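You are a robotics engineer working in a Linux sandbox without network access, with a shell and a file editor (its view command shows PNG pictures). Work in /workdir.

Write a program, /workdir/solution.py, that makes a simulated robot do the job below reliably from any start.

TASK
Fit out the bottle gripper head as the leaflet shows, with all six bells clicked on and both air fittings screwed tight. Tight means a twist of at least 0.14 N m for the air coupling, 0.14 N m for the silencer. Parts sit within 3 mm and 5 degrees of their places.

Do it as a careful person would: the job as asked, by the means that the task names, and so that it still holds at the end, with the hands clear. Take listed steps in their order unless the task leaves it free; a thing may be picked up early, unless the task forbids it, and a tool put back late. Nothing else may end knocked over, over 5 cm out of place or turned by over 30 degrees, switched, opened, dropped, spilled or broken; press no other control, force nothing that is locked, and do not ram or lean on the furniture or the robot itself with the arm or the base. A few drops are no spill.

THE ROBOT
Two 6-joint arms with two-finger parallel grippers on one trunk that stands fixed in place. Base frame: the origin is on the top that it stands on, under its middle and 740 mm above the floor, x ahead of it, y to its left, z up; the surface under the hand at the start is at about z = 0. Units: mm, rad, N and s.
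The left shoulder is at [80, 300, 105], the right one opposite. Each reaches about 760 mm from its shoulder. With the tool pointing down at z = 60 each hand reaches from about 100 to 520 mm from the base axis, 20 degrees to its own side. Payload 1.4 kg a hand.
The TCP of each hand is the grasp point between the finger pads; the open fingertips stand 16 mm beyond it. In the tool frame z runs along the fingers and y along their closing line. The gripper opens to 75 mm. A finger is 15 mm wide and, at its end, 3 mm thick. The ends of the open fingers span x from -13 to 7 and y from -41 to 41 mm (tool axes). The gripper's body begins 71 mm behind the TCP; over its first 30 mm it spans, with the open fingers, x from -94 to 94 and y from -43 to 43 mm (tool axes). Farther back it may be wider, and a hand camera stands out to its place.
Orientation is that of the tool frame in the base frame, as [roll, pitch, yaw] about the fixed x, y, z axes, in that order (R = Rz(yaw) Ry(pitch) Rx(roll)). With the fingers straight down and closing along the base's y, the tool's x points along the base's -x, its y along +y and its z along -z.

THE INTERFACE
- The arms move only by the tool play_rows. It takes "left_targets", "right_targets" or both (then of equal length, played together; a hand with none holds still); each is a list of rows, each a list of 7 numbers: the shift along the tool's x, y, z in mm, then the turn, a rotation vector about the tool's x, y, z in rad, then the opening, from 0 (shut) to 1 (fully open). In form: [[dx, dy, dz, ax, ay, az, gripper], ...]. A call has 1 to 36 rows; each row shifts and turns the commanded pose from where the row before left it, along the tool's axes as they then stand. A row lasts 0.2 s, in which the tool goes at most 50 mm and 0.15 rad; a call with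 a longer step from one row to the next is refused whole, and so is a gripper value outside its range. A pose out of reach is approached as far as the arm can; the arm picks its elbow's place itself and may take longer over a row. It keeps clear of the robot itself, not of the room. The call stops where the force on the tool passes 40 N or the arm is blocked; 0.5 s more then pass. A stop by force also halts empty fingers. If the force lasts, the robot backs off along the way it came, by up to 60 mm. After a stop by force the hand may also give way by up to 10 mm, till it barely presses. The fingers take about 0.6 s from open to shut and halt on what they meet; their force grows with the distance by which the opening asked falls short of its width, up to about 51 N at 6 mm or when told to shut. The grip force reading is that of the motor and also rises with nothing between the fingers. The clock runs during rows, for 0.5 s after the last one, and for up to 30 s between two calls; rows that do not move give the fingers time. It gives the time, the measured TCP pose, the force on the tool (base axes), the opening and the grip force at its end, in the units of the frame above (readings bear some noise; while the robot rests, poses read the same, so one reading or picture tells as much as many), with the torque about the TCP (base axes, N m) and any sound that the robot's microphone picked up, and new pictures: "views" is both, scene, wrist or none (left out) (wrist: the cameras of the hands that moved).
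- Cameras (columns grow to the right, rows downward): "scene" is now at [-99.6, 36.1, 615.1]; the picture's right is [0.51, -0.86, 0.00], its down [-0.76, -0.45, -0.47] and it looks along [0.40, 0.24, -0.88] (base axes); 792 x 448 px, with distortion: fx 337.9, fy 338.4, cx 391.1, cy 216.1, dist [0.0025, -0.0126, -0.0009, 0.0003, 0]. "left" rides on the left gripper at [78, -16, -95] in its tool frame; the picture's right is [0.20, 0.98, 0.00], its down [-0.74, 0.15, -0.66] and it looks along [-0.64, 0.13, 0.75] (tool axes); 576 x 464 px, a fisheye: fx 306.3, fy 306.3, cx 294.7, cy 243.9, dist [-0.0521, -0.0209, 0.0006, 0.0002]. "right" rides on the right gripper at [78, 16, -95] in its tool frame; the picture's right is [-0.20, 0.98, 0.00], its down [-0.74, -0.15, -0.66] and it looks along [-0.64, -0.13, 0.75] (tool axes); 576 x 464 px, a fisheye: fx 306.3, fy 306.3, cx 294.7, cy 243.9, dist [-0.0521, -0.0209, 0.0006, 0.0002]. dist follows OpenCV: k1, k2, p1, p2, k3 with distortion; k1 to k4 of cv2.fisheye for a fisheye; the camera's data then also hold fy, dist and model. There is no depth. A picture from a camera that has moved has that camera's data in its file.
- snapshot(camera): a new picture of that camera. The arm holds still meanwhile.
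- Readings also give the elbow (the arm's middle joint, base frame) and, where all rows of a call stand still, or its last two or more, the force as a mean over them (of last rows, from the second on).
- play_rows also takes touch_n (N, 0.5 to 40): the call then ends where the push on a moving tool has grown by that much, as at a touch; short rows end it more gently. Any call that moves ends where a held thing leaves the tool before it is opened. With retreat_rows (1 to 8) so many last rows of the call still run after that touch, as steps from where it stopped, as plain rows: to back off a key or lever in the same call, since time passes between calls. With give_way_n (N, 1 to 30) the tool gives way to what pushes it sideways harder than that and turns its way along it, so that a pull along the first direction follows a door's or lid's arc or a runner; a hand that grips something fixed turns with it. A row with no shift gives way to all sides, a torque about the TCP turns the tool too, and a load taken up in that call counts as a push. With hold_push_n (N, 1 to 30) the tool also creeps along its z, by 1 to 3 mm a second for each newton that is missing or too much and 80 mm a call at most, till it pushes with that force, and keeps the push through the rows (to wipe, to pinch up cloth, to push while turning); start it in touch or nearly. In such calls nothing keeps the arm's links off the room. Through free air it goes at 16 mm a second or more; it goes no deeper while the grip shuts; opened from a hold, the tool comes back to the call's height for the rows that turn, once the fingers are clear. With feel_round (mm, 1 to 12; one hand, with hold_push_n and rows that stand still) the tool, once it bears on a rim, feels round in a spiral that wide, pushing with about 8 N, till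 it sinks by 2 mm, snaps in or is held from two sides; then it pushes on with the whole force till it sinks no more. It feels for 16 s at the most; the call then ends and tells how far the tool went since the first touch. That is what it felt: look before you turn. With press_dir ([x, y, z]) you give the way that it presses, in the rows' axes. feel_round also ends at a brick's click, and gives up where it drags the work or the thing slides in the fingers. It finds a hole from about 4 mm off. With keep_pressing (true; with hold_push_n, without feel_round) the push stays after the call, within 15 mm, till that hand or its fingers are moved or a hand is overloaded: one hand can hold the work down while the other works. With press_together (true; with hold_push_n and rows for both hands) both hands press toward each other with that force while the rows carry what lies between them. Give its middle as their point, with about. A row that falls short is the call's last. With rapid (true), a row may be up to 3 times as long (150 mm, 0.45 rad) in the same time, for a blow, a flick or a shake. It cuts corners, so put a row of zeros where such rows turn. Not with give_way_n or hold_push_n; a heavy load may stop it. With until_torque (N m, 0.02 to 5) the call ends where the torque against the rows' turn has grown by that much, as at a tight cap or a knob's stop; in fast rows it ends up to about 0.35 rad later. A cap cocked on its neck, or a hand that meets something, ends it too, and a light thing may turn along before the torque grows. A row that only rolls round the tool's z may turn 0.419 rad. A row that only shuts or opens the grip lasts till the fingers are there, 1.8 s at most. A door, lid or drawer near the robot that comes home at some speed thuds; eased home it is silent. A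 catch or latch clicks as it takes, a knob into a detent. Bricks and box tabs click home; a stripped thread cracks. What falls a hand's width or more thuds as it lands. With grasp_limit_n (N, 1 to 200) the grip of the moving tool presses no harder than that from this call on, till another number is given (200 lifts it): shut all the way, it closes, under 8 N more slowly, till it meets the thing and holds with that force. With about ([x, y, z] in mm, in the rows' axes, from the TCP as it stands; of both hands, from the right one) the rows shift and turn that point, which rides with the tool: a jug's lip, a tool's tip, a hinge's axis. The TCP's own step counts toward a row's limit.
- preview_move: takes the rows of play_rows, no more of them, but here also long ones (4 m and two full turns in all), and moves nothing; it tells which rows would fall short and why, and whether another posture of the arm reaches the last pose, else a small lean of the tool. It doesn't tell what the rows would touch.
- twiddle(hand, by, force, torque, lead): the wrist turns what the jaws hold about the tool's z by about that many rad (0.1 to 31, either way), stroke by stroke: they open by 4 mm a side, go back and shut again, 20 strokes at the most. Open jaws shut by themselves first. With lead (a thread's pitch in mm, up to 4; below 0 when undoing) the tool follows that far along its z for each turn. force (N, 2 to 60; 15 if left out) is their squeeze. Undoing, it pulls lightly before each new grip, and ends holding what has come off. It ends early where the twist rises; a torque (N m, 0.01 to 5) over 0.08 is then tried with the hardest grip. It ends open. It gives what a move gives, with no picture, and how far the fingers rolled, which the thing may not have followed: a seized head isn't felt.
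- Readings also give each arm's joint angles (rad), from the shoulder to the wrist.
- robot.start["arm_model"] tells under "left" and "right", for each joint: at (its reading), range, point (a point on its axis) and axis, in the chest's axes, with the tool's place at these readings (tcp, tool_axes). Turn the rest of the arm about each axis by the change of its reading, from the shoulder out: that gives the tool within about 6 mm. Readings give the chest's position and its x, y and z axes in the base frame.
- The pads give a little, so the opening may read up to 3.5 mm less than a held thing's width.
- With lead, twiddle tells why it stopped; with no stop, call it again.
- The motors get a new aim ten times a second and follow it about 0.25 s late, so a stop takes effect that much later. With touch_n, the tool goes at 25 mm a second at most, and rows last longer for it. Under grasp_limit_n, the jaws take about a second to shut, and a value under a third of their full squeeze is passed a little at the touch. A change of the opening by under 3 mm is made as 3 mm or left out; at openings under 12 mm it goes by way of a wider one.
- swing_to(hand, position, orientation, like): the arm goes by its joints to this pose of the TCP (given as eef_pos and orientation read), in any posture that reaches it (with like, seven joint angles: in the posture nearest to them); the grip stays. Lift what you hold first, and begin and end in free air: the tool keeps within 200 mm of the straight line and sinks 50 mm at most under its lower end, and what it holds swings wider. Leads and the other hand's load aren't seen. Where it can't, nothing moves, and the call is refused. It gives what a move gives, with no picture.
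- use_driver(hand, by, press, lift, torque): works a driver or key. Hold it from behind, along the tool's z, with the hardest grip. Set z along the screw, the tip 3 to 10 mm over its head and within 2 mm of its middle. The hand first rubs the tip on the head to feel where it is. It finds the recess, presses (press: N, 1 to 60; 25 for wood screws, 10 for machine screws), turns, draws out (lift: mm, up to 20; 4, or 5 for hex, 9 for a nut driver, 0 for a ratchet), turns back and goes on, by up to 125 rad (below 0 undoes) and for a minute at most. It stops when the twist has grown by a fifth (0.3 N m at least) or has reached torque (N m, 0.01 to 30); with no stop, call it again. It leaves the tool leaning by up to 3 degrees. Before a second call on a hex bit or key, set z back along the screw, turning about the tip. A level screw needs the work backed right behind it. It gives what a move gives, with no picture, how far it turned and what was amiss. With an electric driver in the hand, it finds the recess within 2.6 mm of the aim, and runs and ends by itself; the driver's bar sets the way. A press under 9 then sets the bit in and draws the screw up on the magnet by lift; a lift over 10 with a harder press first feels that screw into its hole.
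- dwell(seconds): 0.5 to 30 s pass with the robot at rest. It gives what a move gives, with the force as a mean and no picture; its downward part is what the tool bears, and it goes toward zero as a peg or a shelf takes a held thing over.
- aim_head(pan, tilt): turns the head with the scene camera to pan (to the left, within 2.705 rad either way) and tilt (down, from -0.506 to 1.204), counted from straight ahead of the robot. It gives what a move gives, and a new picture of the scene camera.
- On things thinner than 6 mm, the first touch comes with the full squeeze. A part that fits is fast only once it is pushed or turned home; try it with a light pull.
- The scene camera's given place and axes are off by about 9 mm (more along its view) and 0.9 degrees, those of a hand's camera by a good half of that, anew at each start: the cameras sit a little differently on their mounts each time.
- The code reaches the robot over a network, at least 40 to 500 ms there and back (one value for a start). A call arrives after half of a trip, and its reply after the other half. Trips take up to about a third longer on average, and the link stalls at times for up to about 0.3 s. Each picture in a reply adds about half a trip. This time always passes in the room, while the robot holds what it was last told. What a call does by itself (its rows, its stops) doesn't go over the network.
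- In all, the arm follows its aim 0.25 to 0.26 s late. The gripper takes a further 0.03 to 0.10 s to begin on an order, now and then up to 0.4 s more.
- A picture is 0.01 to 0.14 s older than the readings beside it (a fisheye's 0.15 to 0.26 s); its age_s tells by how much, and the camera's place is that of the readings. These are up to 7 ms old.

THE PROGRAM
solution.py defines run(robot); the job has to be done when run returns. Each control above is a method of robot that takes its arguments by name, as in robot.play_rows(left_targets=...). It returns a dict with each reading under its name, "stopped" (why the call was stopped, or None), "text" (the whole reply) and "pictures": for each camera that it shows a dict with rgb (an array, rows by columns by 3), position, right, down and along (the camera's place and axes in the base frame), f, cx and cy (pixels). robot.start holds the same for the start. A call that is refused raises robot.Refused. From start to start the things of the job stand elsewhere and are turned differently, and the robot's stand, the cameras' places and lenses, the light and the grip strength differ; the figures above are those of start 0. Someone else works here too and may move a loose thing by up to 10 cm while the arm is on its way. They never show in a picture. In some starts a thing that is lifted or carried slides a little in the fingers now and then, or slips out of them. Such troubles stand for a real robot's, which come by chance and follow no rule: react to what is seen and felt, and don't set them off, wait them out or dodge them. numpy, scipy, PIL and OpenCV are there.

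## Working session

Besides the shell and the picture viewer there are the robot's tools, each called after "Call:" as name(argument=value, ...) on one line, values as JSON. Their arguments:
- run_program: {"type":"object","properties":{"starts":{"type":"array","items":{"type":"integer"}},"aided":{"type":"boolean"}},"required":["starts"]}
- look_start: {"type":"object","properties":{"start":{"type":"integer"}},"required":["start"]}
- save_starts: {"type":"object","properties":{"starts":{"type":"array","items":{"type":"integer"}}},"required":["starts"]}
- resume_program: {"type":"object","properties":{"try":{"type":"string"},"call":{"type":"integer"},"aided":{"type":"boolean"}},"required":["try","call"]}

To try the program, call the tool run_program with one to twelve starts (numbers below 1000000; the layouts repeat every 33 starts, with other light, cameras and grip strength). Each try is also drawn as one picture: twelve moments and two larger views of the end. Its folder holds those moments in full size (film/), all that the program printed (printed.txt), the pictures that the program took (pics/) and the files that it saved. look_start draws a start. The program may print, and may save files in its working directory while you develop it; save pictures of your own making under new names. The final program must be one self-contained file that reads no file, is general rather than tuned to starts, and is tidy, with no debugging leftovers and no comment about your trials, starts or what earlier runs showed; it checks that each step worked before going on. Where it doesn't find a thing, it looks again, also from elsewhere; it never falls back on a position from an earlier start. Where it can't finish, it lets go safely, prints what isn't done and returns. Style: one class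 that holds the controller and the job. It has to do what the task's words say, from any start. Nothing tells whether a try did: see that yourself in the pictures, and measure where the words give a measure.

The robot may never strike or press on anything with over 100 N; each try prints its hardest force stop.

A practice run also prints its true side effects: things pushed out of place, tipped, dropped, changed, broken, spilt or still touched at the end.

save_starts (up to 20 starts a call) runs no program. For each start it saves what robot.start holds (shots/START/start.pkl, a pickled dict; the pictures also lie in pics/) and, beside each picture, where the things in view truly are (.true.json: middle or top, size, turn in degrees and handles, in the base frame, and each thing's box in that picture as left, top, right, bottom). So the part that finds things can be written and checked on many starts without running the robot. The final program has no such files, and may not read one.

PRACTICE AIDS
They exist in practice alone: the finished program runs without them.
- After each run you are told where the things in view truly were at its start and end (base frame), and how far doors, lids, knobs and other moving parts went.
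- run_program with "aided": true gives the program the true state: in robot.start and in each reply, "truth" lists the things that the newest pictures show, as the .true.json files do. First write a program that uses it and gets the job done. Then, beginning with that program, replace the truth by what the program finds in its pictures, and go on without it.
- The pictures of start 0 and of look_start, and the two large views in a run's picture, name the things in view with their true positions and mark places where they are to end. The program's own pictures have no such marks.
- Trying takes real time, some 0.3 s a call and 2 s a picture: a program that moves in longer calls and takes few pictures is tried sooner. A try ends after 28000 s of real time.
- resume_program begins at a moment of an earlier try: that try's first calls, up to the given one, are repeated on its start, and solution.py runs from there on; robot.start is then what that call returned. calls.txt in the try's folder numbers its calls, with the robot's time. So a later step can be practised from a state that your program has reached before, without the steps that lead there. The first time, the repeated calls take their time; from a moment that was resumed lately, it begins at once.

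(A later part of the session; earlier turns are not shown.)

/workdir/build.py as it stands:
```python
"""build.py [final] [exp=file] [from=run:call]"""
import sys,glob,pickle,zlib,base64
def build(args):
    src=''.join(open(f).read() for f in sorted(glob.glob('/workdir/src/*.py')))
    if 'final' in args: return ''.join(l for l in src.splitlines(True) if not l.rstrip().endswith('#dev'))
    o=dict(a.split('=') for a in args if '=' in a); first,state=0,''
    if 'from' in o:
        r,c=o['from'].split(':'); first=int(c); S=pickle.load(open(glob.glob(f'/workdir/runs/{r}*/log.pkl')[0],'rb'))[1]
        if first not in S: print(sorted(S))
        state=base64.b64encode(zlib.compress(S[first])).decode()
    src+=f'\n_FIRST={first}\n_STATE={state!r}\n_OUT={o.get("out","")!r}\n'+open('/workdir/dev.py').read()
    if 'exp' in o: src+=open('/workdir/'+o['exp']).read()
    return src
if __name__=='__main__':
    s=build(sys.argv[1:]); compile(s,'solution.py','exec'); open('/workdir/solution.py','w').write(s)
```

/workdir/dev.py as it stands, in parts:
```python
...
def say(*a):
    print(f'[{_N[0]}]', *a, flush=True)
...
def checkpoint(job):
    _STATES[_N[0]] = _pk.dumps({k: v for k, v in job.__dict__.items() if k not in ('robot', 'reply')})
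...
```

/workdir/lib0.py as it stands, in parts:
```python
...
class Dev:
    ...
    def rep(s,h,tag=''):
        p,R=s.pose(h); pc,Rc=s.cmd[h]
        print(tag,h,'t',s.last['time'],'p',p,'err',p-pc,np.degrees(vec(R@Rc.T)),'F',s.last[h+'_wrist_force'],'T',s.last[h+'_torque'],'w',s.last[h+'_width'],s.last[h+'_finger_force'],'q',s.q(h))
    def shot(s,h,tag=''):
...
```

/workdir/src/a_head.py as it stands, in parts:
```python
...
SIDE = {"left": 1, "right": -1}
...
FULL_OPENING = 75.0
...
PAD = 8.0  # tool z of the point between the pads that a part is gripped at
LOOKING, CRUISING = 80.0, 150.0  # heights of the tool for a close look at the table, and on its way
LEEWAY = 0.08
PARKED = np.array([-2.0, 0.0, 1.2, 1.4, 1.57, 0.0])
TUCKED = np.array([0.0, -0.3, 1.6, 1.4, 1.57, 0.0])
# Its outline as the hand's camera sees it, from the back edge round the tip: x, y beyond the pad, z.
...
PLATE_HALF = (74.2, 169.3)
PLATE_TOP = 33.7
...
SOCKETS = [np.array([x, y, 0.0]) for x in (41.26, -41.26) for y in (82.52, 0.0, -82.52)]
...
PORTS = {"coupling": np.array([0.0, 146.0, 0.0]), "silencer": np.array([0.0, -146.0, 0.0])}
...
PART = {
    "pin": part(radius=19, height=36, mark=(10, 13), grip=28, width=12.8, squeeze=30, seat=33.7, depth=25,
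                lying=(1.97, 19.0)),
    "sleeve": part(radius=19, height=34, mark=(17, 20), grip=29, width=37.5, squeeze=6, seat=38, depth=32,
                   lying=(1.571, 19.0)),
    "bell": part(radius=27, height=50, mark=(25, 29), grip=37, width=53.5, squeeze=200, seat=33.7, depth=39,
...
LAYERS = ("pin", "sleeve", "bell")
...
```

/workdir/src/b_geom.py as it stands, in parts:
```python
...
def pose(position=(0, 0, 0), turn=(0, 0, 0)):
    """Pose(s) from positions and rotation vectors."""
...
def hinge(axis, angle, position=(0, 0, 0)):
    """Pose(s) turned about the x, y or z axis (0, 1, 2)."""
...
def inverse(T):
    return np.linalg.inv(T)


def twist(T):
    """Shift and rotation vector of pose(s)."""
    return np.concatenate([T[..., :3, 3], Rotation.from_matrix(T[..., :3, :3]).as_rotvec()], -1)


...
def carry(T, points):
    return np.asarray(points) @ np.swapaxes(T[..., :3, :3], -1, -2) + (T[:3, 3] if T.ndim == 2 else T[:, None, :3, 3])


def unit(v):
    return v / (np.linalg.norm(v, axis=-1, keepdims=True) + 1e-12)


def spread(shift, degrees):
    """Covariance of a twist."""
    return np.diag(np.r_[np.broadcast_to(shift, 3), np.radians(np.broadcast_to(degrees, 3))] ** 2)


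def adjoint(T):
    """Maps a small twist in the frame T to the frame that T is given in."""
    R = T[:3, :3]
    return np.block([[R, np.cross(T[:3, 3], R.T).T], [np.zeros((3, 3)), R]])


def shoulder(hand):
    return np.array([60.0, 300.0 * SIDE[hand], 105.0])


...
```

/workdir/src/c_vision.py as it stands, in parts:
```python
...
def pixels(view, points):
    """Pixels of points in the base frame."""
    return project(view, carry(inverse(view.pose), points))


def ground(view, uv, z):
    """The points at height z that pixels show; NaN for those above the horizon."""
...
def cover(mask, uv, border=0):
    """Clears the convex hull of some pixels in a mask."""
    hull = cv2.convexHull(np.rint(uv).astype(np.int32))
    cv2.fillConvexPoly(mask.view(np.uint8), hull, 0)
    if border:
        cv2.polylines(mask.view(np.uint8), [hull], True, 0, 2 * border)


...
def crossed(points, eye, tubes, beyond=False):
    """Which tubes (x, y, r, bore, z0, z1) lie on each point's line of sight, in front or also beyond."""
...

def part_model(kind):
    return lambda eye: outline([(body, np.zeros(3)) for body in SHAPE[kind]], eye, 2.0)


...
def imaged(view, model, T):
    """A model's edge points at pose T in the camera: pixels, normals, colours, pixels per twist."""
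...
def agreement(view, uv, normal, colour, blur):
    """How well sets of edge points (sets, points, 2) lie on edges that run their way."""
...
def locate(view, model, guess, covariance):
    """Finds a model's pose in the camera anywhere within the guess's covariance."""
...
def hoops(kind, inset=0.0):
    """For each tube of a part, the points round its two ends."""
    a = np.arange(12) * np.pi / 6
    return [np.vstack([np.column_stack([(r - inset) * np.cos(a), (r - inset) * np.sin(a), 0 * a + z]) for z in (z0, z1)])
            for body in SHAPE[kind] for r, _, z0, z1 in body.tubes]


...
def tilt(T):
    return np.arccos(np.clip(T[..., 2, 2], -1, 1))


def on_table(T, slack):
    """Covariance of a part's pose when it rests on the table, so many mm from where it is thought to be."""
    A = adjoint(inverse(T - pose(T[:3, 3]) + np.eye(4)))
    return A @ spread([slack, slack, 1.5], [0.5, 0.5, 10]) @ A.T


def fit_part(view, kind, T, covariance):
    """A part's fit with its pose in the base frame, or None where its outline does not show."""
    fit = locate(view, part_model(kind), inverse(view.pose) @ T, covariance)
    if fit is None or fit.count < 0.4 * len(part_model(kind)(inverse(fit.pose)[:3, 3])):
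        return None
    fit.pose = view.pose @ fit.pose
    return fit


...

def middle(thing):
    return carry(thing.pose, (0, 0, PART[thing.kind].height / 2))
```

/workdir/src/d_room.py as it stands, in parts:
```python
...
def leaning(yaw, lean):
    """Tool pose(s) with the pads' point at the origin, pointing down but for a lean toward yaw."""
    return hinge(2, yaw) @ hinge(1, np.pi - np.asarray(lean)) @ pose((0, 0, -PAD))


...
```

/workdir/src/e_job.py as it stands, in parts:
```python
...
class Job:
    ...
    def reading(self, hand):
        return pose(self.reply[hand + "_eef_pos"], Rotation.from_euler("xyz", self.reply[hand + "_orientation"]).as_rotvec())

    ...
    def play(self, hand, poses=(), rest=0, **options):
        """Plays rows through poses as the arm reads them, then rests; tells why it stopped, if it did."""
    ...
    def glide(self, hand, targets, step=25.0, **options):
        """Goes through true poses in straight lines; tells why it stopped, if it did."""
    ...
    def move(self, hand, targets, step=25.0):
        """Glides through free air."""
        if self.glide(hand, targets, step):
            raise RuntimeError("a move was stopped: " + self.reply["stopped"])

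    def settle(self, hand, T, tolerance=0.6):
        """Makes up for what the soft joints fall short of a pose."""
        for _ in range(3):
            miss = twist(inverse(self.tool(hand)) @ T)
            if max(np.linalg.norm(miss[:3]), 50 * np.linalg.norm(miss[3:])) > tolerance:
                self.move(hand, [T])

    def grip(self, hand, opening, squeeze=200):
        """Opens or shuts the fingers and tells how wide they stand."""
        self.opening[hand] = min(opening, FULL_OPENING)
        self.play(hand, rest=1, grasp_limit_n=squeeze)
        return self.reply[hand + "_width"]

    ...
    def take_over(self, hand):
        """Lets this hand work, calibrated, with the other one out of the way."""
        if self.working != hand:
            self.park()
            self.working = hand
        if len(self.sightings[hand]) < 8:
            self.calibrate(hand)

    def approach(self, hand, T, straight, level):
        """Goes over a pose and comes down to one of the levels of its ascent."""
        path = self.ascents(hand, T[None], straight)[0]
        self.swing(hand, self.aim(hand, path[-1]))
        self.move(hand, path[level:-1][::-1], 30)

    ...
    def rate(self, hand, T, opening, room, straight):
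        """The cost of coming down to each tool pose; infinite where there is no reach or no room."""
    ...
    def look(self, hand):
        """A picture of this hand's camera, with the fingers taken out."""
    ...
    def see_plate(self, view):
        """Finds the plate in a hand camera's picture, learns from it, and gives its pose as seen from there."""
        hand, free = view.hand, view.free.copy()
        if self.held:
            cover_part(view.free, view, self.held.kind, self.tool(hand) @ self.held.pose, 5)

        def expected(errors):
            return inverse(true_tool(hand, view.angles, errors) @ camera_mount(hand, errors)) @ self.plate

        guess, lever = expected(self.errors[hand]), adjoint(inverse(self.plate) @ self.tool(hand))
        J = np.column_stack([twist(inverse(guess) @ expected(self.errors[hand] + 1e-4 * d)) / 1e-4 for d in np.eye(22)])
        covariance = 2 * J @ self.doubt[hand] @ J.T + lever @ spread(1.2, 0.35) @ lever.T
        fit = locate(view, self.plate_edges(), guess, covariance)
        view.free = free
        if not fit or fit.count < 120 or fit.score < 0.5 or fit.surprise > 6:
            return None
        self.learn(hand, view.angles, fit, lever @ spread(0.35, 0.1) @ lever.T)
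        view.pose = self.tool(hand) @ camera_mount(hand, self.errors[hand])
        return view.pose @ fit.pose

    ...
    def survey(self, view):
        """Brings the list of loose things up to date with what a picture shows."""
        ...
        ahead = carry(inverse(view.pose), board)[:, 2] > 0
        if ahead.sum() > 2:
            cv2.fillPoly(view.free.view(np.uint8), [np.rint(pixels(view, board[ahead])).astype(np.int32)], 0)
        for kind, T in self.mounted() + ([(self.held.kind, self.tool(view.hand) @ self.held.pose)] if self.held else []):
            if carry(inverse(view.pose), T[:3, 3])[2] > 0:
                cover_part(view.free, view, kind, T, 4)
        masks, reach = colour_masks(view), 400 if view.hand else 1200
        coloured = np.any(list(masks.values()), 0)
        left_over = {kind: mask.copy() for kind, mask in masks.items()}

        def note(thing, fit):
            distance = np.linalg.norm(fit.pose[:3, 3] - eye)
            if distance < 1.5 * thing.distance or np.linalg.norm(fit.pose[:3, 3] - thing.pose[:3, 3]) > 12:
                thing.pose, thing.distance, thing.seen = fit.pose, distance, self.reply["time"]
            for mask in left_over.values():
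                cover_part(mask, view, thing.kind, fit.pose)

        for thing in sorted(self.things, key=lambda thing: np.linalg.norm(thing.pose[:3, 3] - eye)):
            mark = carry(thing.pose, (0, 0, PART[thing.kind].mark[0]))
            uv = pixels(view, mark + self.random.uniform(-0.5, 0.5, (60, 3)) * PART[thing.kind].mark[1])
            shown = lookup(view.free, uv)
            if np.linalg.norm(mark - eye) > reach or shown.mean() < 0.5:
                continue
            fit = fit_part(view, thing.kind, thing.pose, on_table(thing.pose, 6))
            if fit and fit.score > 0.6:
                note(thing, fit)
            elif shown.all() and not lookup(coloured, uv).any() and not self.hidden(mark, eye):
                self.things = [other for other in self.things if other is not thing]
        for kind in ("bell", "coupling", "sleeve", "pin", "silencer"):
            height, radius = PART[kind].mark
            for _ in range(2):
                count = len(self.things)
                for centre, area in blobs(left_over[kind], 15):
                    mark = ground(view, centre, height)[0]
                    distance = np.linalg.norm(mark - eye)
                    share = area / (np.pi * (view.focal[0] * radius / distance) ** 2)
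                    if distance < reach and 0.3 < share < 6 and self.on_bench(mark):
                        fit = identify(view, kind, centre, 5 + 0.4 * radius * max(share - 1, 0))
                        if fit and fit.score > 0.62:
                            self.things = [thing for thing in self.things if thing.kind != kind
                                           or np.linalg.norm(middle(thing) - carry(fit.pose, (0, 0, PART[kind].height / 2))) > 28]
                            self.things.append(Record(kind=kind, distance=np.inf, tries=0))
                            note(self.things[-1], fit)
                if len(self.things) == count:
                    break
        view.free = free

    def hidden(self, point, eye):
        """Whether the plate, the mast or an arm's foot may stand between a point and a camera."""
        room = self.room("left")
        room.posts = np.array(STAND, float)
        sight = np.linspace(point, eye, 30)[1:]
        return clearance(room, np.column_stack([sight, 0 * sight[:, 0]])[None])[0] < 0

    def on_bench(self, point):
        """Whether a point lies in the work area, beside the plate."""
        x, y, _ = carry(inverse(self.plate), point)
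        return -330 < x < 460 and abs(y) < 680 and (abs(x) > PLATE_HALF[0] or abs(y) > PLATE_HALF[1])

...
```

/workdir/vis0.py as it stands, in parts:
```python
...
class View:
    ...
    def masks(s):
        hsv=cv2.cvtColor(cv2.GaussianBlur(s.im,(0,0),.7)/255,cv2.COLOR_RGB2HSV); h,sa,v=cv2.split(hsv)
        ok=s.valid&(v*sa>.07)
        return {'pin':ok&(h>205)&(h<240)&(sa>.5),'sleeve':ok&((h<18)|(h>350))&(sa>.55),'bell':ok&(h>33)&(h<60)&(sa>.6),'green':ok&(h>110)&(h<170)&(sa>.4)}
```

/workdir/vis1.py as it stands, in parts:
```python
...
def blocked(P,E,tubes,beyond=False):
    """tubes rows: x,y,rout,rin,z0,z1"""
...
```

View /workdir/v/a.png

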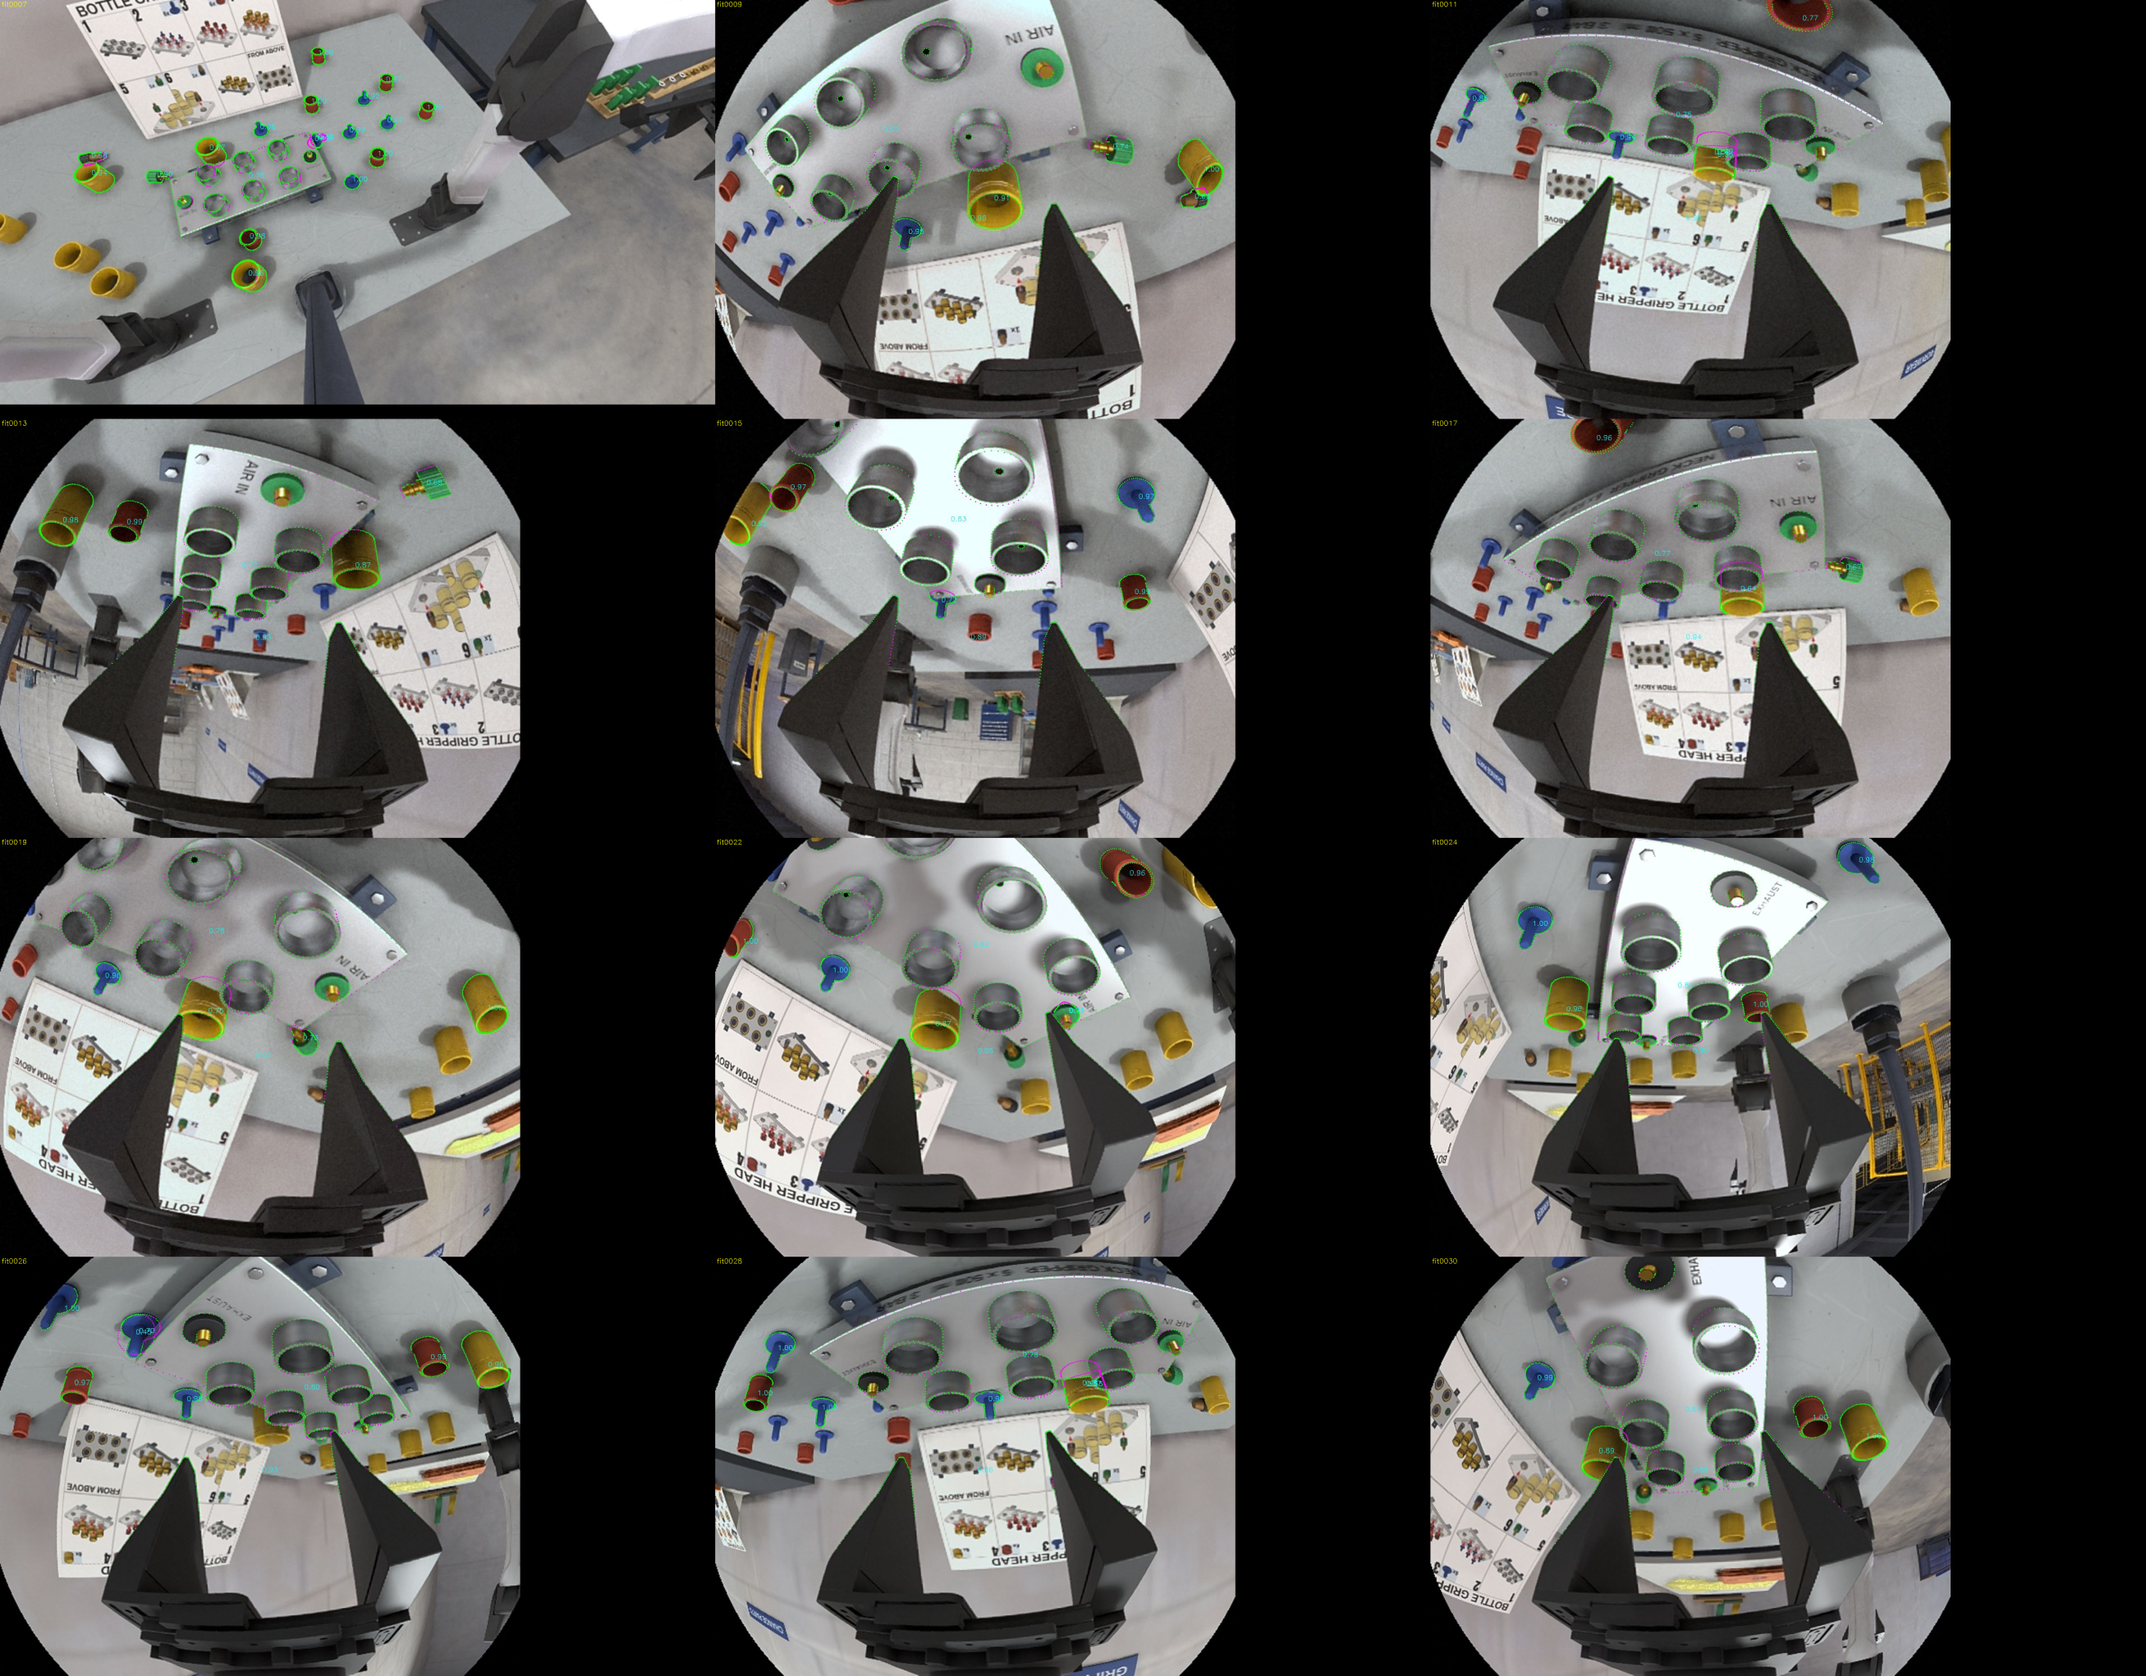

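```bash
cd /workdir && python3 - <<'E'
import re
s=open('src/c_vision.py').read()
i=s.index('def fit_part'); j=s.index('def middle')
s=s[:i]+'''def blocked(room, points, eye):
    """Which points the plate or a post hides from the eye."""
    tubes = np.insert(room.posts, [3, 3], 0, 1)
    start, end = carry(inverse(room.plate), points), carry(inverse(room.plate), eye)
    corners = np.array([(-PLATE_HALF[0], -PLATE_HALF[1], 0), (*PLATE_HALF, PLATE_TOP)])[:, None]
    t = (corners - start) / (end - start + 1e-9)
    return crossed(points, eye, tubes).any(1) | (np.maximum(t.min(0).max(1), 0) < np.minimum(t.max(0).min(1), 1))


def fit_part(view, kind, T, covariance, room=None):
    """A part's fit with its pose in the base frame, or None where too little of its outline shows."""
    whole = part_model(kind)

    def model(eye):
        edges = whole(eye)
        return edges[~blocked(room, carry(T, edges[:, :3]), view.pose[:3, 3])] if room else edges

    fit = locate(view, model, inverse(view.pose) @ T, covariance)
    if fit is None or fit.count < 0.4 * len(whole(inverse(fit.pose)[:3, 3])):
        return None
    fit.pose = view.pose @ fit.pose
    return fit


def identify(view, kind, centre, slack, room):
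    """The best fit of a part to a coloured patch: standing, or else lying or on its head."""
    facts, model, to_camera = PART[kind], part_model(kind), inverse(view.pose)

    def over_patch(T):
        mark = carry(T, (0, 0, facts.mark[0]))
        return pose(ground(view, centre, mark[2])[0] - mark) @ T

    standing = fit_part(view, kind, over_patch(np.eye(4)), on_table(np.eye(4), slack), room)
    if standing and standing.score > 0.8 and kind in LAYERS:
        return standing
    nudges = np.array([(u, v) for u in range(-6, 7, 2) for v in range(-6, 7, 2)])[:, None]
    guesses = [hinge(2, yaw) @ hinge(1, facts.lying[0], (0, 0, facts.lying[1])) for yaw in np.arange(16) * np.pi / 8]
    guesses += [hinge(1, np.pi, (0, 0, facts.height))] * (kind == "pin")
    trials = []
    for T in map(over_patch, guesses):
        uv, normal, colour, _ = imaged(view, model, to_camera @ T)
        if len(uv) > 20:
            trials.append((agreement(view, uv + nudges, normal, colour, 2.5).max(), T))
    trials.sort(key=lambda trial: -trial[0])
    fits = [standing] + [fit_part(view, kind, T, on_table(T, slack), room) for _, T in trials[:2]]
    return max(filter(None, fits), key=lambda fit: fit.score + 0.1 * (fit is standing and kind in LAYERS), default=None)


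'''+s[j:]
s=s.replace('''def part_model(kind):
''','''def part_model(kind):
    """A part's edge points as a function of the eye's place."""
''')
s=s.replace('''    A = adjoint(inverse(T - pose(T[:3, 3]) + np.eye(4)))
    return A @ spread([slack, slack, 1.5], [0.5, 0.5, 10]) @ A.T
''','''    return seen_from(inverse(T) @ pose(T[:3, 3]), spread([slack, slack, 1.5], [0.5, 0.5, 10]))
''')
open('src/c_vision.py','w').write(s)
s=open('src/b_geom.py').read()
i=s.index('def adjoint'); j=s.index('def shoulder')
s=s[:i]+'''def seen_from(T, covariance):
    """The covariance of a twist in the frame T, in the frame that T is given in."""
    R = T[:3, :3]
    A = np.block([[R, np.cross(T[:3, 3], R.T).T], [np.zeros((3, 3)), R]])
    return A @ covariance @ A.T


def above(T, height):
    return pose((0, 0, height)) @ T


def righted(T):
    """The pose with its z axis tipped upright the shortest way."""
    axis = unit(np.cross(T[:3, 2], (0, 0, 1)))
    return pose(T[:3, 3], axis * np.arccos(np.clip(T[2, 2], -1, 1))) @ pose(-T[:3, 3]) @ T


'''+s[j:]
open('src/b_geom.py','w').write(s)
s=open('src/e_job.py').read()
s=s.replace("adjoint(inverse(self.plate) @ self.tool(hand))","inverse(self.plate) @ self.tool(hand)").replace("lever @ spread(1.2, 0.35) @ lever.T","seen_from(lever, spread(1.2, 0.35))").replace("lever @ spread(0.35, 0.1) @ lever.T","seen_from(lever, spread(0.35, 0.1))")
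s=s.replace('''        left_over = {kind: mask.copy() for kind, mask in masks.items()}
''','''        left_over = {kind: mask.copy() for kind, mask in masks.items()}
        for place in PORTS.values():
            for mask in left_over.values():
                cover(mask, pixels(view, carry(self.plate, place + hoops("sleeve")[0] * [1, 1, 6] + [0, 0, 26])), 2)
''')
s=s.replace("fit_part(view, thing.kind, thing.pose, on_table(thing.pose, 6))","fit_part(view, thing.kind, thing.pose, on_table(thing.pose, 6), room)")
s=s.replace("            if np.linalg.norm(mark - eye) > reach or shown.mean() < 0.5:\n                continue\n","            if np.linalg.norm(mark - eye) > reach or shown.mean() < 0.5:\n                continue\n            room = self.room(\"left\", thing)\n")
s=s.replace("not self.hidden(mark, eye)","not blocked(room, mark[None], eye)[0]")
s=s.replace("fit = identify(view, kind, centre, 5 + 0.4 * radius * max(share - 1, 0))","""twin = min(self.things, key=lambda thing: np.linalg.norm(middle(thing) - mark), default=None)
                        room = self.room("left", twin if twin and twin.kind == kind else None)
                        fit = identify(view, kind, centre, 5 + 0.4 * radius * max(share - 1, 0), room)""")
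i=s.index('    def hidden('); j=s.index('    def on_bench')
s=s[:i]+s[j:]
open('src/e_job.py','w').write(s)
s=open('src/a_head.py').read()
s=s.replace("LEEWAY = 0.08","LEEWAY = 0.08\nYAWS = np.arange(24) * np.pi / 12\nLEANS = np.array([-0.66, -0.2, 0.0, 0.17, 0.35, 0.52, 0.68, 0.8])")
open('src/a_head.py','w').write(s)
E
cat > src/f_job.py <<'E'

    def see_held(self, view):
        """Measures how the part lies in the fingers; it may have slid or swung since it was gripped."""
        kind, tool = self.held.kind, self.tool(view.hand)
        pads = inverse(self.held.pose) @ pose((0, 0, PAD))
        firm, slid = (fit_part(view, kind, tool @ self.held.pose, seen_from(pads, covariance))
                      for covariance in (spread(0.8, 0.6), spread([4, 0.8, 4], [1, 7, 3])))
        fit = max(filter(None, (firm, slid)), key=lambda fit: fit.score + 0.05 * (fit is firm), default=None)
        for f in (firm, slid): f and say('  held', round(f.score, 2), f.count, twist(inverse(pads) @ inverse(self.held.pose) @ inverse(tool) @ f.pose @ pads) * [1, 1, 1, 57, 57, 57])  #dev
        if not fit or fit.score < 0.5:
            return False
        self.held.pose = inverse(tool) @ fit.pose
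        return True

    # ------------------------------------------------------------ planning

    def cheapest(self, hand, T, opening, room, straight):
        """For tool poses (..., choices, 4, 4): the cost and pose of the best choice."""
        cost = self.rate(hand, T.reshape(-1, 4, 4), opening, room, straight).reshape(T.shape[:-2])
        return cost.min(-1), np.take_along_axis(T, cost.argmin(-1)[..., None, None, None], -3)[..., 0, :, :]

    def grips(self, hand, thing):
        """For each lean, the cost and tool pose of the best grip on a thing that stands."""
        T = pose(carry(thing.pose, (0, 0, PART[thing.kind].grip))) @ leaning(YAWS, LEANS[:, None])
        return self.cheapest(hand, T, wide_open(thing.kind), self.room(hand, thing), 14)

    def fits(self, hand, kind, place):
        """For each lean, the cost and tool pose of the best way to seat a part in its place."""
        facts = PART[kind]
        T = pose(carry(self.plate, place + [0, 0, facts.seat + facts.grip])) @ leaning(YAWS, LEANS[:, None])
        cost, T = self.cheapest(hand, T, facts.width + 10, self.room(hand, socket=place), facts.depth + 8)
        return np.where((LEANS > -0.3) & (LEANS < 0.6), cost, np.inf), T

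    def open_places(self, kind):
        if kind in PORTS:
            return [PORTS[kind]] * (kind not in self.fitted)
        return [place for place, stage in zip(SOCKETS, self.stages) if stage == LAYERS.index(kind)]

    def plan(self, kind):
        """The cheapest next carry for this kind of part: hand, thing, grip, place and the tool's pose there."""
        plans = []
        for hand in SIDE:
            fits = [(place, *self.fits(hand, kind, place)) for place in self.open_places(kind)]
            for thing in self.things:
                if thing.kind == kind and tilt(thing.pose) < 0.3:
                    cost, T = self.grips(hand, thing)
                    for place, fit_cost, goal in fits:
                        k = np.argmin(cost + fit_cost)
                        far = np.linalg.norm(goal[k, :3, 3] - shoulder(hand))
                        total = cost[k] + fit_cost[k] + 3 * (hand != self.working) + 4 * thing.tries - far / 40
                        plans.append(Record(cost=total, hand=hand, thing=thing, grip=T[k], place=place, goal=goal[k]))
        return min((plan for plan in plans if np.isfinite(plan.cost)), key=lambda plan: plan.cost, default=None)

    # ------------------------------------------------------------ handling

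    def pick(self, hand, thing, T):
        """Looks at a thing from close by and takes it with about this tool pose; False if it is elsewhere."""
        facts, planned = PART[thing.kind], thing.pose
        self.opening[hand] = wide_open(thing.kind)
        self.approach(hand, T, 14, 3)
        view = self.look(hand)
        self.survey(view)
        fit = fit_part(view, thing.kind, thing.pose, on_table(thing.pose, 6), self.room(hand, thing))
        say('  pick', thing.kind, fit and (round(fit.score, 2), fit.pose[:3, 3], fit.pose[:3, 3] - planned[:3, 3]))  #dev
        if not fit or fit.score < 0.6 or np.linalg.norm(fit.pose[:3, 3] - planned[:3, 3]) > 15:
            return False
        thing.pose = fit.pose
        T = pose(carry(thing.pose, (0, 0, facts.grip)) - carry(planned, (0, 0, facts.grip))) @ T
        self.move(hand, [above(T, 14), T], 15)
        self.settle(hand, T, 1.0)
        width = self.grip(hand, 0, facts.squeeze)
        say('  grip', width, self.reply[hand + '_finger_force'], twist(inverse(T) @ self.tool(hand)))  #dev
        in_hand = inverse(self.tool(hand)) @ thing.pose
        in_hand[1, 3] -= carry(in_hand, (0, 0, facts.grip))[1]
        self.held = Record(kind=thing.kind, pose=in_hand)
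        self.things = [other for other in self.things if other is not thing]
        return True

    def line_up(self, hand, place, T):
        """Brings the held part over its place by eye; gives the tool's pose for the part seated."""
        facts = PART[self.held.kind]
        self.approach(hand, T, facts.depth + 8, 2)
        for _ in range(3):
            view = self.look(hand)
            plate = self.see_plate(view)
            say('  plate', plate is not None and carry(inverse(self.plate) @ plate, place + [0, 0, 50]) - place - [0, 0, 50])  #dev
            self.see_held(view)
            part_pose = righted(self.tool(hand) @ self.held.pose)
            part_pose[:3, 3] = carry(self.plate if plate is None else plate, place + [0, 0, facts.seat])
            T = part_pose @ inverse(self.held.pose)
            miss = twist(inverse(self.tool(hand)) @ above(T, facts.depth + 8))
            say('  miss', miss * [1, 1, 1, 57, 57, 57])  #dev
            if np.linalg.norm(miss[:3]) < 6 and np.linalg.norm(miss[3:]) < 0.05:
                break
            self.move(hand, [above(T, facts.depth + 8)])
        self.move(hand, [above(T, facts.depth + 3)])
        self.settle(hand, above(T, facts.depth + 3))
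        return T
E
cat >> src/d_room.py <<'E'
def wide_open(kind):
    return min(PART[kind].width + 22, FULL_OPENING)


E
cat > x0.py <<'E'
def things(job):
    for k in PART: say(k,[(*t.pose[:3,3].round().astype(int).tolist(),int(np.degrees(tilt(t.pose))),int(t.distance)) for t in job.things if t.kind==k])
def arms(job,h):
    e=job.errors[h]; s=np.sqrt(np.diag(job.doubt[h])); k=np.r_[[57.3]*6,1,1,1,[57.3]*3,1,1,1,[57.3]*7]
    say(h,e*k,'\n   +-',s*k)
def rep(job,h,T,tag=''):
    r=job.reply; t=job.tool(h)
    say('  ',tag,'off',t[:3,3]-T[:3,3],np.degrees(twist(t@inverse(T))[3:]),'F',r[h+'_wrist_force'],'M',r[h+'_torque'],'w',r[h+'_width'],r[h+'_finger_force'],{k:v for k,v in r.items() if 'sound' in k or 'heard' in k})
E
cat x0.py >> dev.py
cat > x2.py <<'E'
def experiment(job):
    for kind in LAYERS:
      for n in range(2):
        checkpoint(job)
        p=job.plan(kind); h=p.hand; f=PART[kind]; say(kind,h,p.cost,p.thing.pose[:3,3],p.place,'lean',np.degrees(np.arccos(-p.grip[2,2])))
        job.take_over(h)
        if not job.pick(h,p.thing,p.grip): continue
        T=job.line_up(h,p.place,p.goal); rep(job,h,T,'over')
        for z in (f.depth-4,f.depth-12,8,3,0):
            job.glide(h,[above(T,z)],8); rep(job,h,T,z)
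        if kind=='bell':
            for i in range(4):
                job.play(h,[above(job.reading(h),-2.5)]); rep(job,h,T,'push')
            say(job.reply['text'])
            job.play(h,[above(job.reading(h),6)]); rep(job,h,T,'back')
        job.grip(h,f.width+10); job.held=None; rep(job,h,T,'open')
        job.stages[[s is p.place for s in SOCKETS].index(True)]+=1
        job.move(h,[above(T,f.depth+8)])
        v=job.look(h); plate=job.see_plate(v); S=plate@pose(p.place+[0,0,f.seat])
        room=job.room(h,socket=p.place); 
        if kind!='bell': room.posts=np.vstack([room.posts])
        fit=fit_part(v,kind,S,spread(1.5,2))
        say('seated',fit and (fit.score,twist(inverse(S)@fit.pose)*[1,1,1,57,57,57]))
        say([(t['name'] if 'name' in t else t) for t in []])
E
python3 build.py exp=x2.py from=008:32
```

```text
(no output)
```

Call:
resume_program(try="runs/008_start5", call=32)

```text
start 5: the program ran to its end; ended at 294 s after 149 calls; force stops 0; side effects: none; picture: runs/009_start5/film.png
truly, at the start (base frame, mm): centring pin middle [217.0, -167.0, 18.0], turned -124.0 degrees; rubber sleeve middle [171.0, 92.0, 17.0], turned -107.0 degrees; centring pin middle [457.0, -11.0, 18.0], turned 122.0 degrees; rubber sleeve middle [330.0, -441.0, 17.0], turned 121.0 degrees; centring pin middle [342.0, -328.0, 18.0], turned -24.0 degrees; rubber sleeve middle [654.0, -252.0, 17.0], turned -176.0 degrees; centring pin middle [354.0, -222.0, 18.0], turned -21.0 degrees; rubber sleeve middle [248.0, -249.0, 17.0], turned 153.0 degrees; centring pin middle [445.0, -307.0, 18.0], turned -124.0 degrees; rubber sleeve middle [478.0, -163.0, 17.0], turned -95.0 degrees; centring pin middle [364.0, -128.0, 18.0], turned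 -150.0 degrees; rubber sleeve middle [468.0, -389.0, 17.0], turned 96.0 degrees; guide bell middle [463.0, 381.0, 25.0], turned -48.0 degrees; guide bell middle [95.0, 112.0, 25.0], turned 81.0 degrees; guide bell middle [274.0, 424.0, 25.0], turned -103.0 degrees; guide bell middle [424.0, 118.0, 25.0], turned 129.0 degrees
truly, at the end (base frame, mm): centring pin middle [217.0, -167.0, 18.0], turned -124.0 degrees; rubber sleeve middle [171.0, 92.0, 17.0], turned -107.0 degrees; centring pin middle [264.0, 133.0, 52.0], turned 152.0 degrees; rubber sleeve middle [264.0, 133.0, 56.0], turned -148.0 degrees; rubber sleeve middle [248.0, -249.0, 17.0], turned 153.0 degrees; rubber sleeve middle [478.0, -163.0, 17.0], turned -95.0 degrees; centring pin middle [364.0, -128.0, 18.0], turned -150.0 degrees; rubber sleeve middle [347.0, 133.0, 56.0], turned 152.0 degrees; guide bell middle [463.0, 381.0, 25.0], turned -48.0 degrees; guide bell middle [264.0, 133.0, 71.0], turned 20.0 degrees; guide bell middle [274.0, 424.0, 25.0], turned -103.0 degrees; guide bell middle [346.0, 133.0, 71.0], turned 144.0 degrees; guide bell middle [411.0, 577.0, 25.0], turned -1.0 degrees; guide bell middle [191.0, 359.0, 25.0], turned -4.0 degrees; air coupling middle [414.0, 249.0, 14.0], turned -114.0 degrees; silencer middle [537.0, 392.0, 14.0], turned -95.0 degrees
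.07  0.47 26.72] [0.05 0.14 0.25] F [1.7, 2.1, 2.0] M [-0.06, 0.0, -0.03] w 52.4 53.9 {}
[171]    8 off [-0.67 -0.91 12.53] [ 0.45 -0.49  0.21] F [-0.2, 0.0, 9.0] M [-0.15, 0.08, 0.0] w 52.4 53.7 {}
[172]    3 off [-0.85 -0.83 10.45] [ 0.31 -0.47  0.15] F [-3.2, -3.3, 16.4] M [-0.21, 0.11, -0.02] w 52.4 54.1 {}
[173]    0 off [-0.8  -0.96  6.  ] [-0.1  -0.15 -0.03] F [-6.8, -11.3, 21.1] M [0.35, -0.2, -0.04] w 52.4 53.6 {'heard': 'snap'}
[174]    push off [-0.77 -1.37  4.  ] [-0.1  -0.15 -0.03] F [-5.1, -7.2, 26.0] M [-0.22, 0.13, -0.05] w 52.4 54.4 {}
[175]    push off [-1.53 -0.88  2.01] [-0.25 -0.06  0.06] F [-5.3, -7.9, 27.7] M [-0.14, 0.18, 0.03] w 52.4 53.3 {}
[176]    push off [-2.01 -2.    0.25] [-0.39 -0.04 -0.12] F [-6.0, -9.6, 28.4] M [-0.18, 0.13, -0.05] w 52.4 53.8 {}
[177]    push off [-1.6  -2.5  -0.89] [-0.05 -0.13 -0.12] F [-7.3, -10.9, 32.8] M [-0.17, 0.09, -0.13] w 52.4 53.7 {}
[177] time: 290.0
left_eef_pos: [-72.9, 585.1, 287.8]
left_orientation: [-3.142, 0.553, -1.133]
left_wrist_force: [0.7, -0.6, 0.5]
left_torque: [0.02, 0.02, 0.03]
left_width: 75.0
left_finger_force: 0.0
left_joint angles: [-2.007, 0.002, 0.0, 1.19, 1.396, 1.571, 0.002]
left_elbow: [51.0, 317.9, 369.1]
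right_eef_pos: [336.2, 128.7, 81.9]
right_orientation: [3.04, 0.518, -2.44]
right_wrist_force: [-7.3, -10.9, 32.8]
right_torque: [-0.17, 0.09, -0.13]
right_width: 52.4
right_finger_force: 53.7
right_joint angles: [0.991, 0.623, 0.0, 1.218, 0.775, 1.614, 0.25]
right_elbow: [155.1, -154.1, 318.9]
right joints allow a turn about the tool's z of: [1.745, -2.269]
chest position: [0.1, 0.1, 104.9]
chest axes: [[1.0, 0.0, 0.0004], [0.0, 1.0, 0.0001], [-0.0004, -0.0001, 1.0]]
head pan, tilt: [-0.435, 1.101]
[178]    back off [-0.36 -1.48  2.28] [ 0.17 -0.23 -0.17] F [-5.6, -8.1, 25.7] M [0.06, -0.09, -0.11] w 52.4 53.5 {}
[179]    open off [  1.24  -0.67 -14.99] [-0.93  0.2  -0.09] F [-1.2, -2.2, 0.1] M [-0.04, 0.0, 0.01] w 63.4 0.0 {}
Traceback (most recent call last):
  File "solution.py", line 1260, in run
    (globals().get('experiment') or Job.work)(job)
    ~~~~~~~~~~~~~~~~~~~~~~~~~~~~~~~~~~~~~~~~~^^^^^
  File "solution.py", line 1293, in experiment
    v=job.look(h); plate=job.see_plate(v); S=plate@pose(p.place+[0,0,f.seat])
                                             ~~~~~^~~~~~~~~~~~~~~~~~~~~~~~~~~
ValueError: matmul: Input operand 0 does not have enough dimensions (has 0, gufunc core with signature (n?,k),(k,m?)->(n?,m?) requires 1)

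[181] cpu 12 wall 225 sim 294
```

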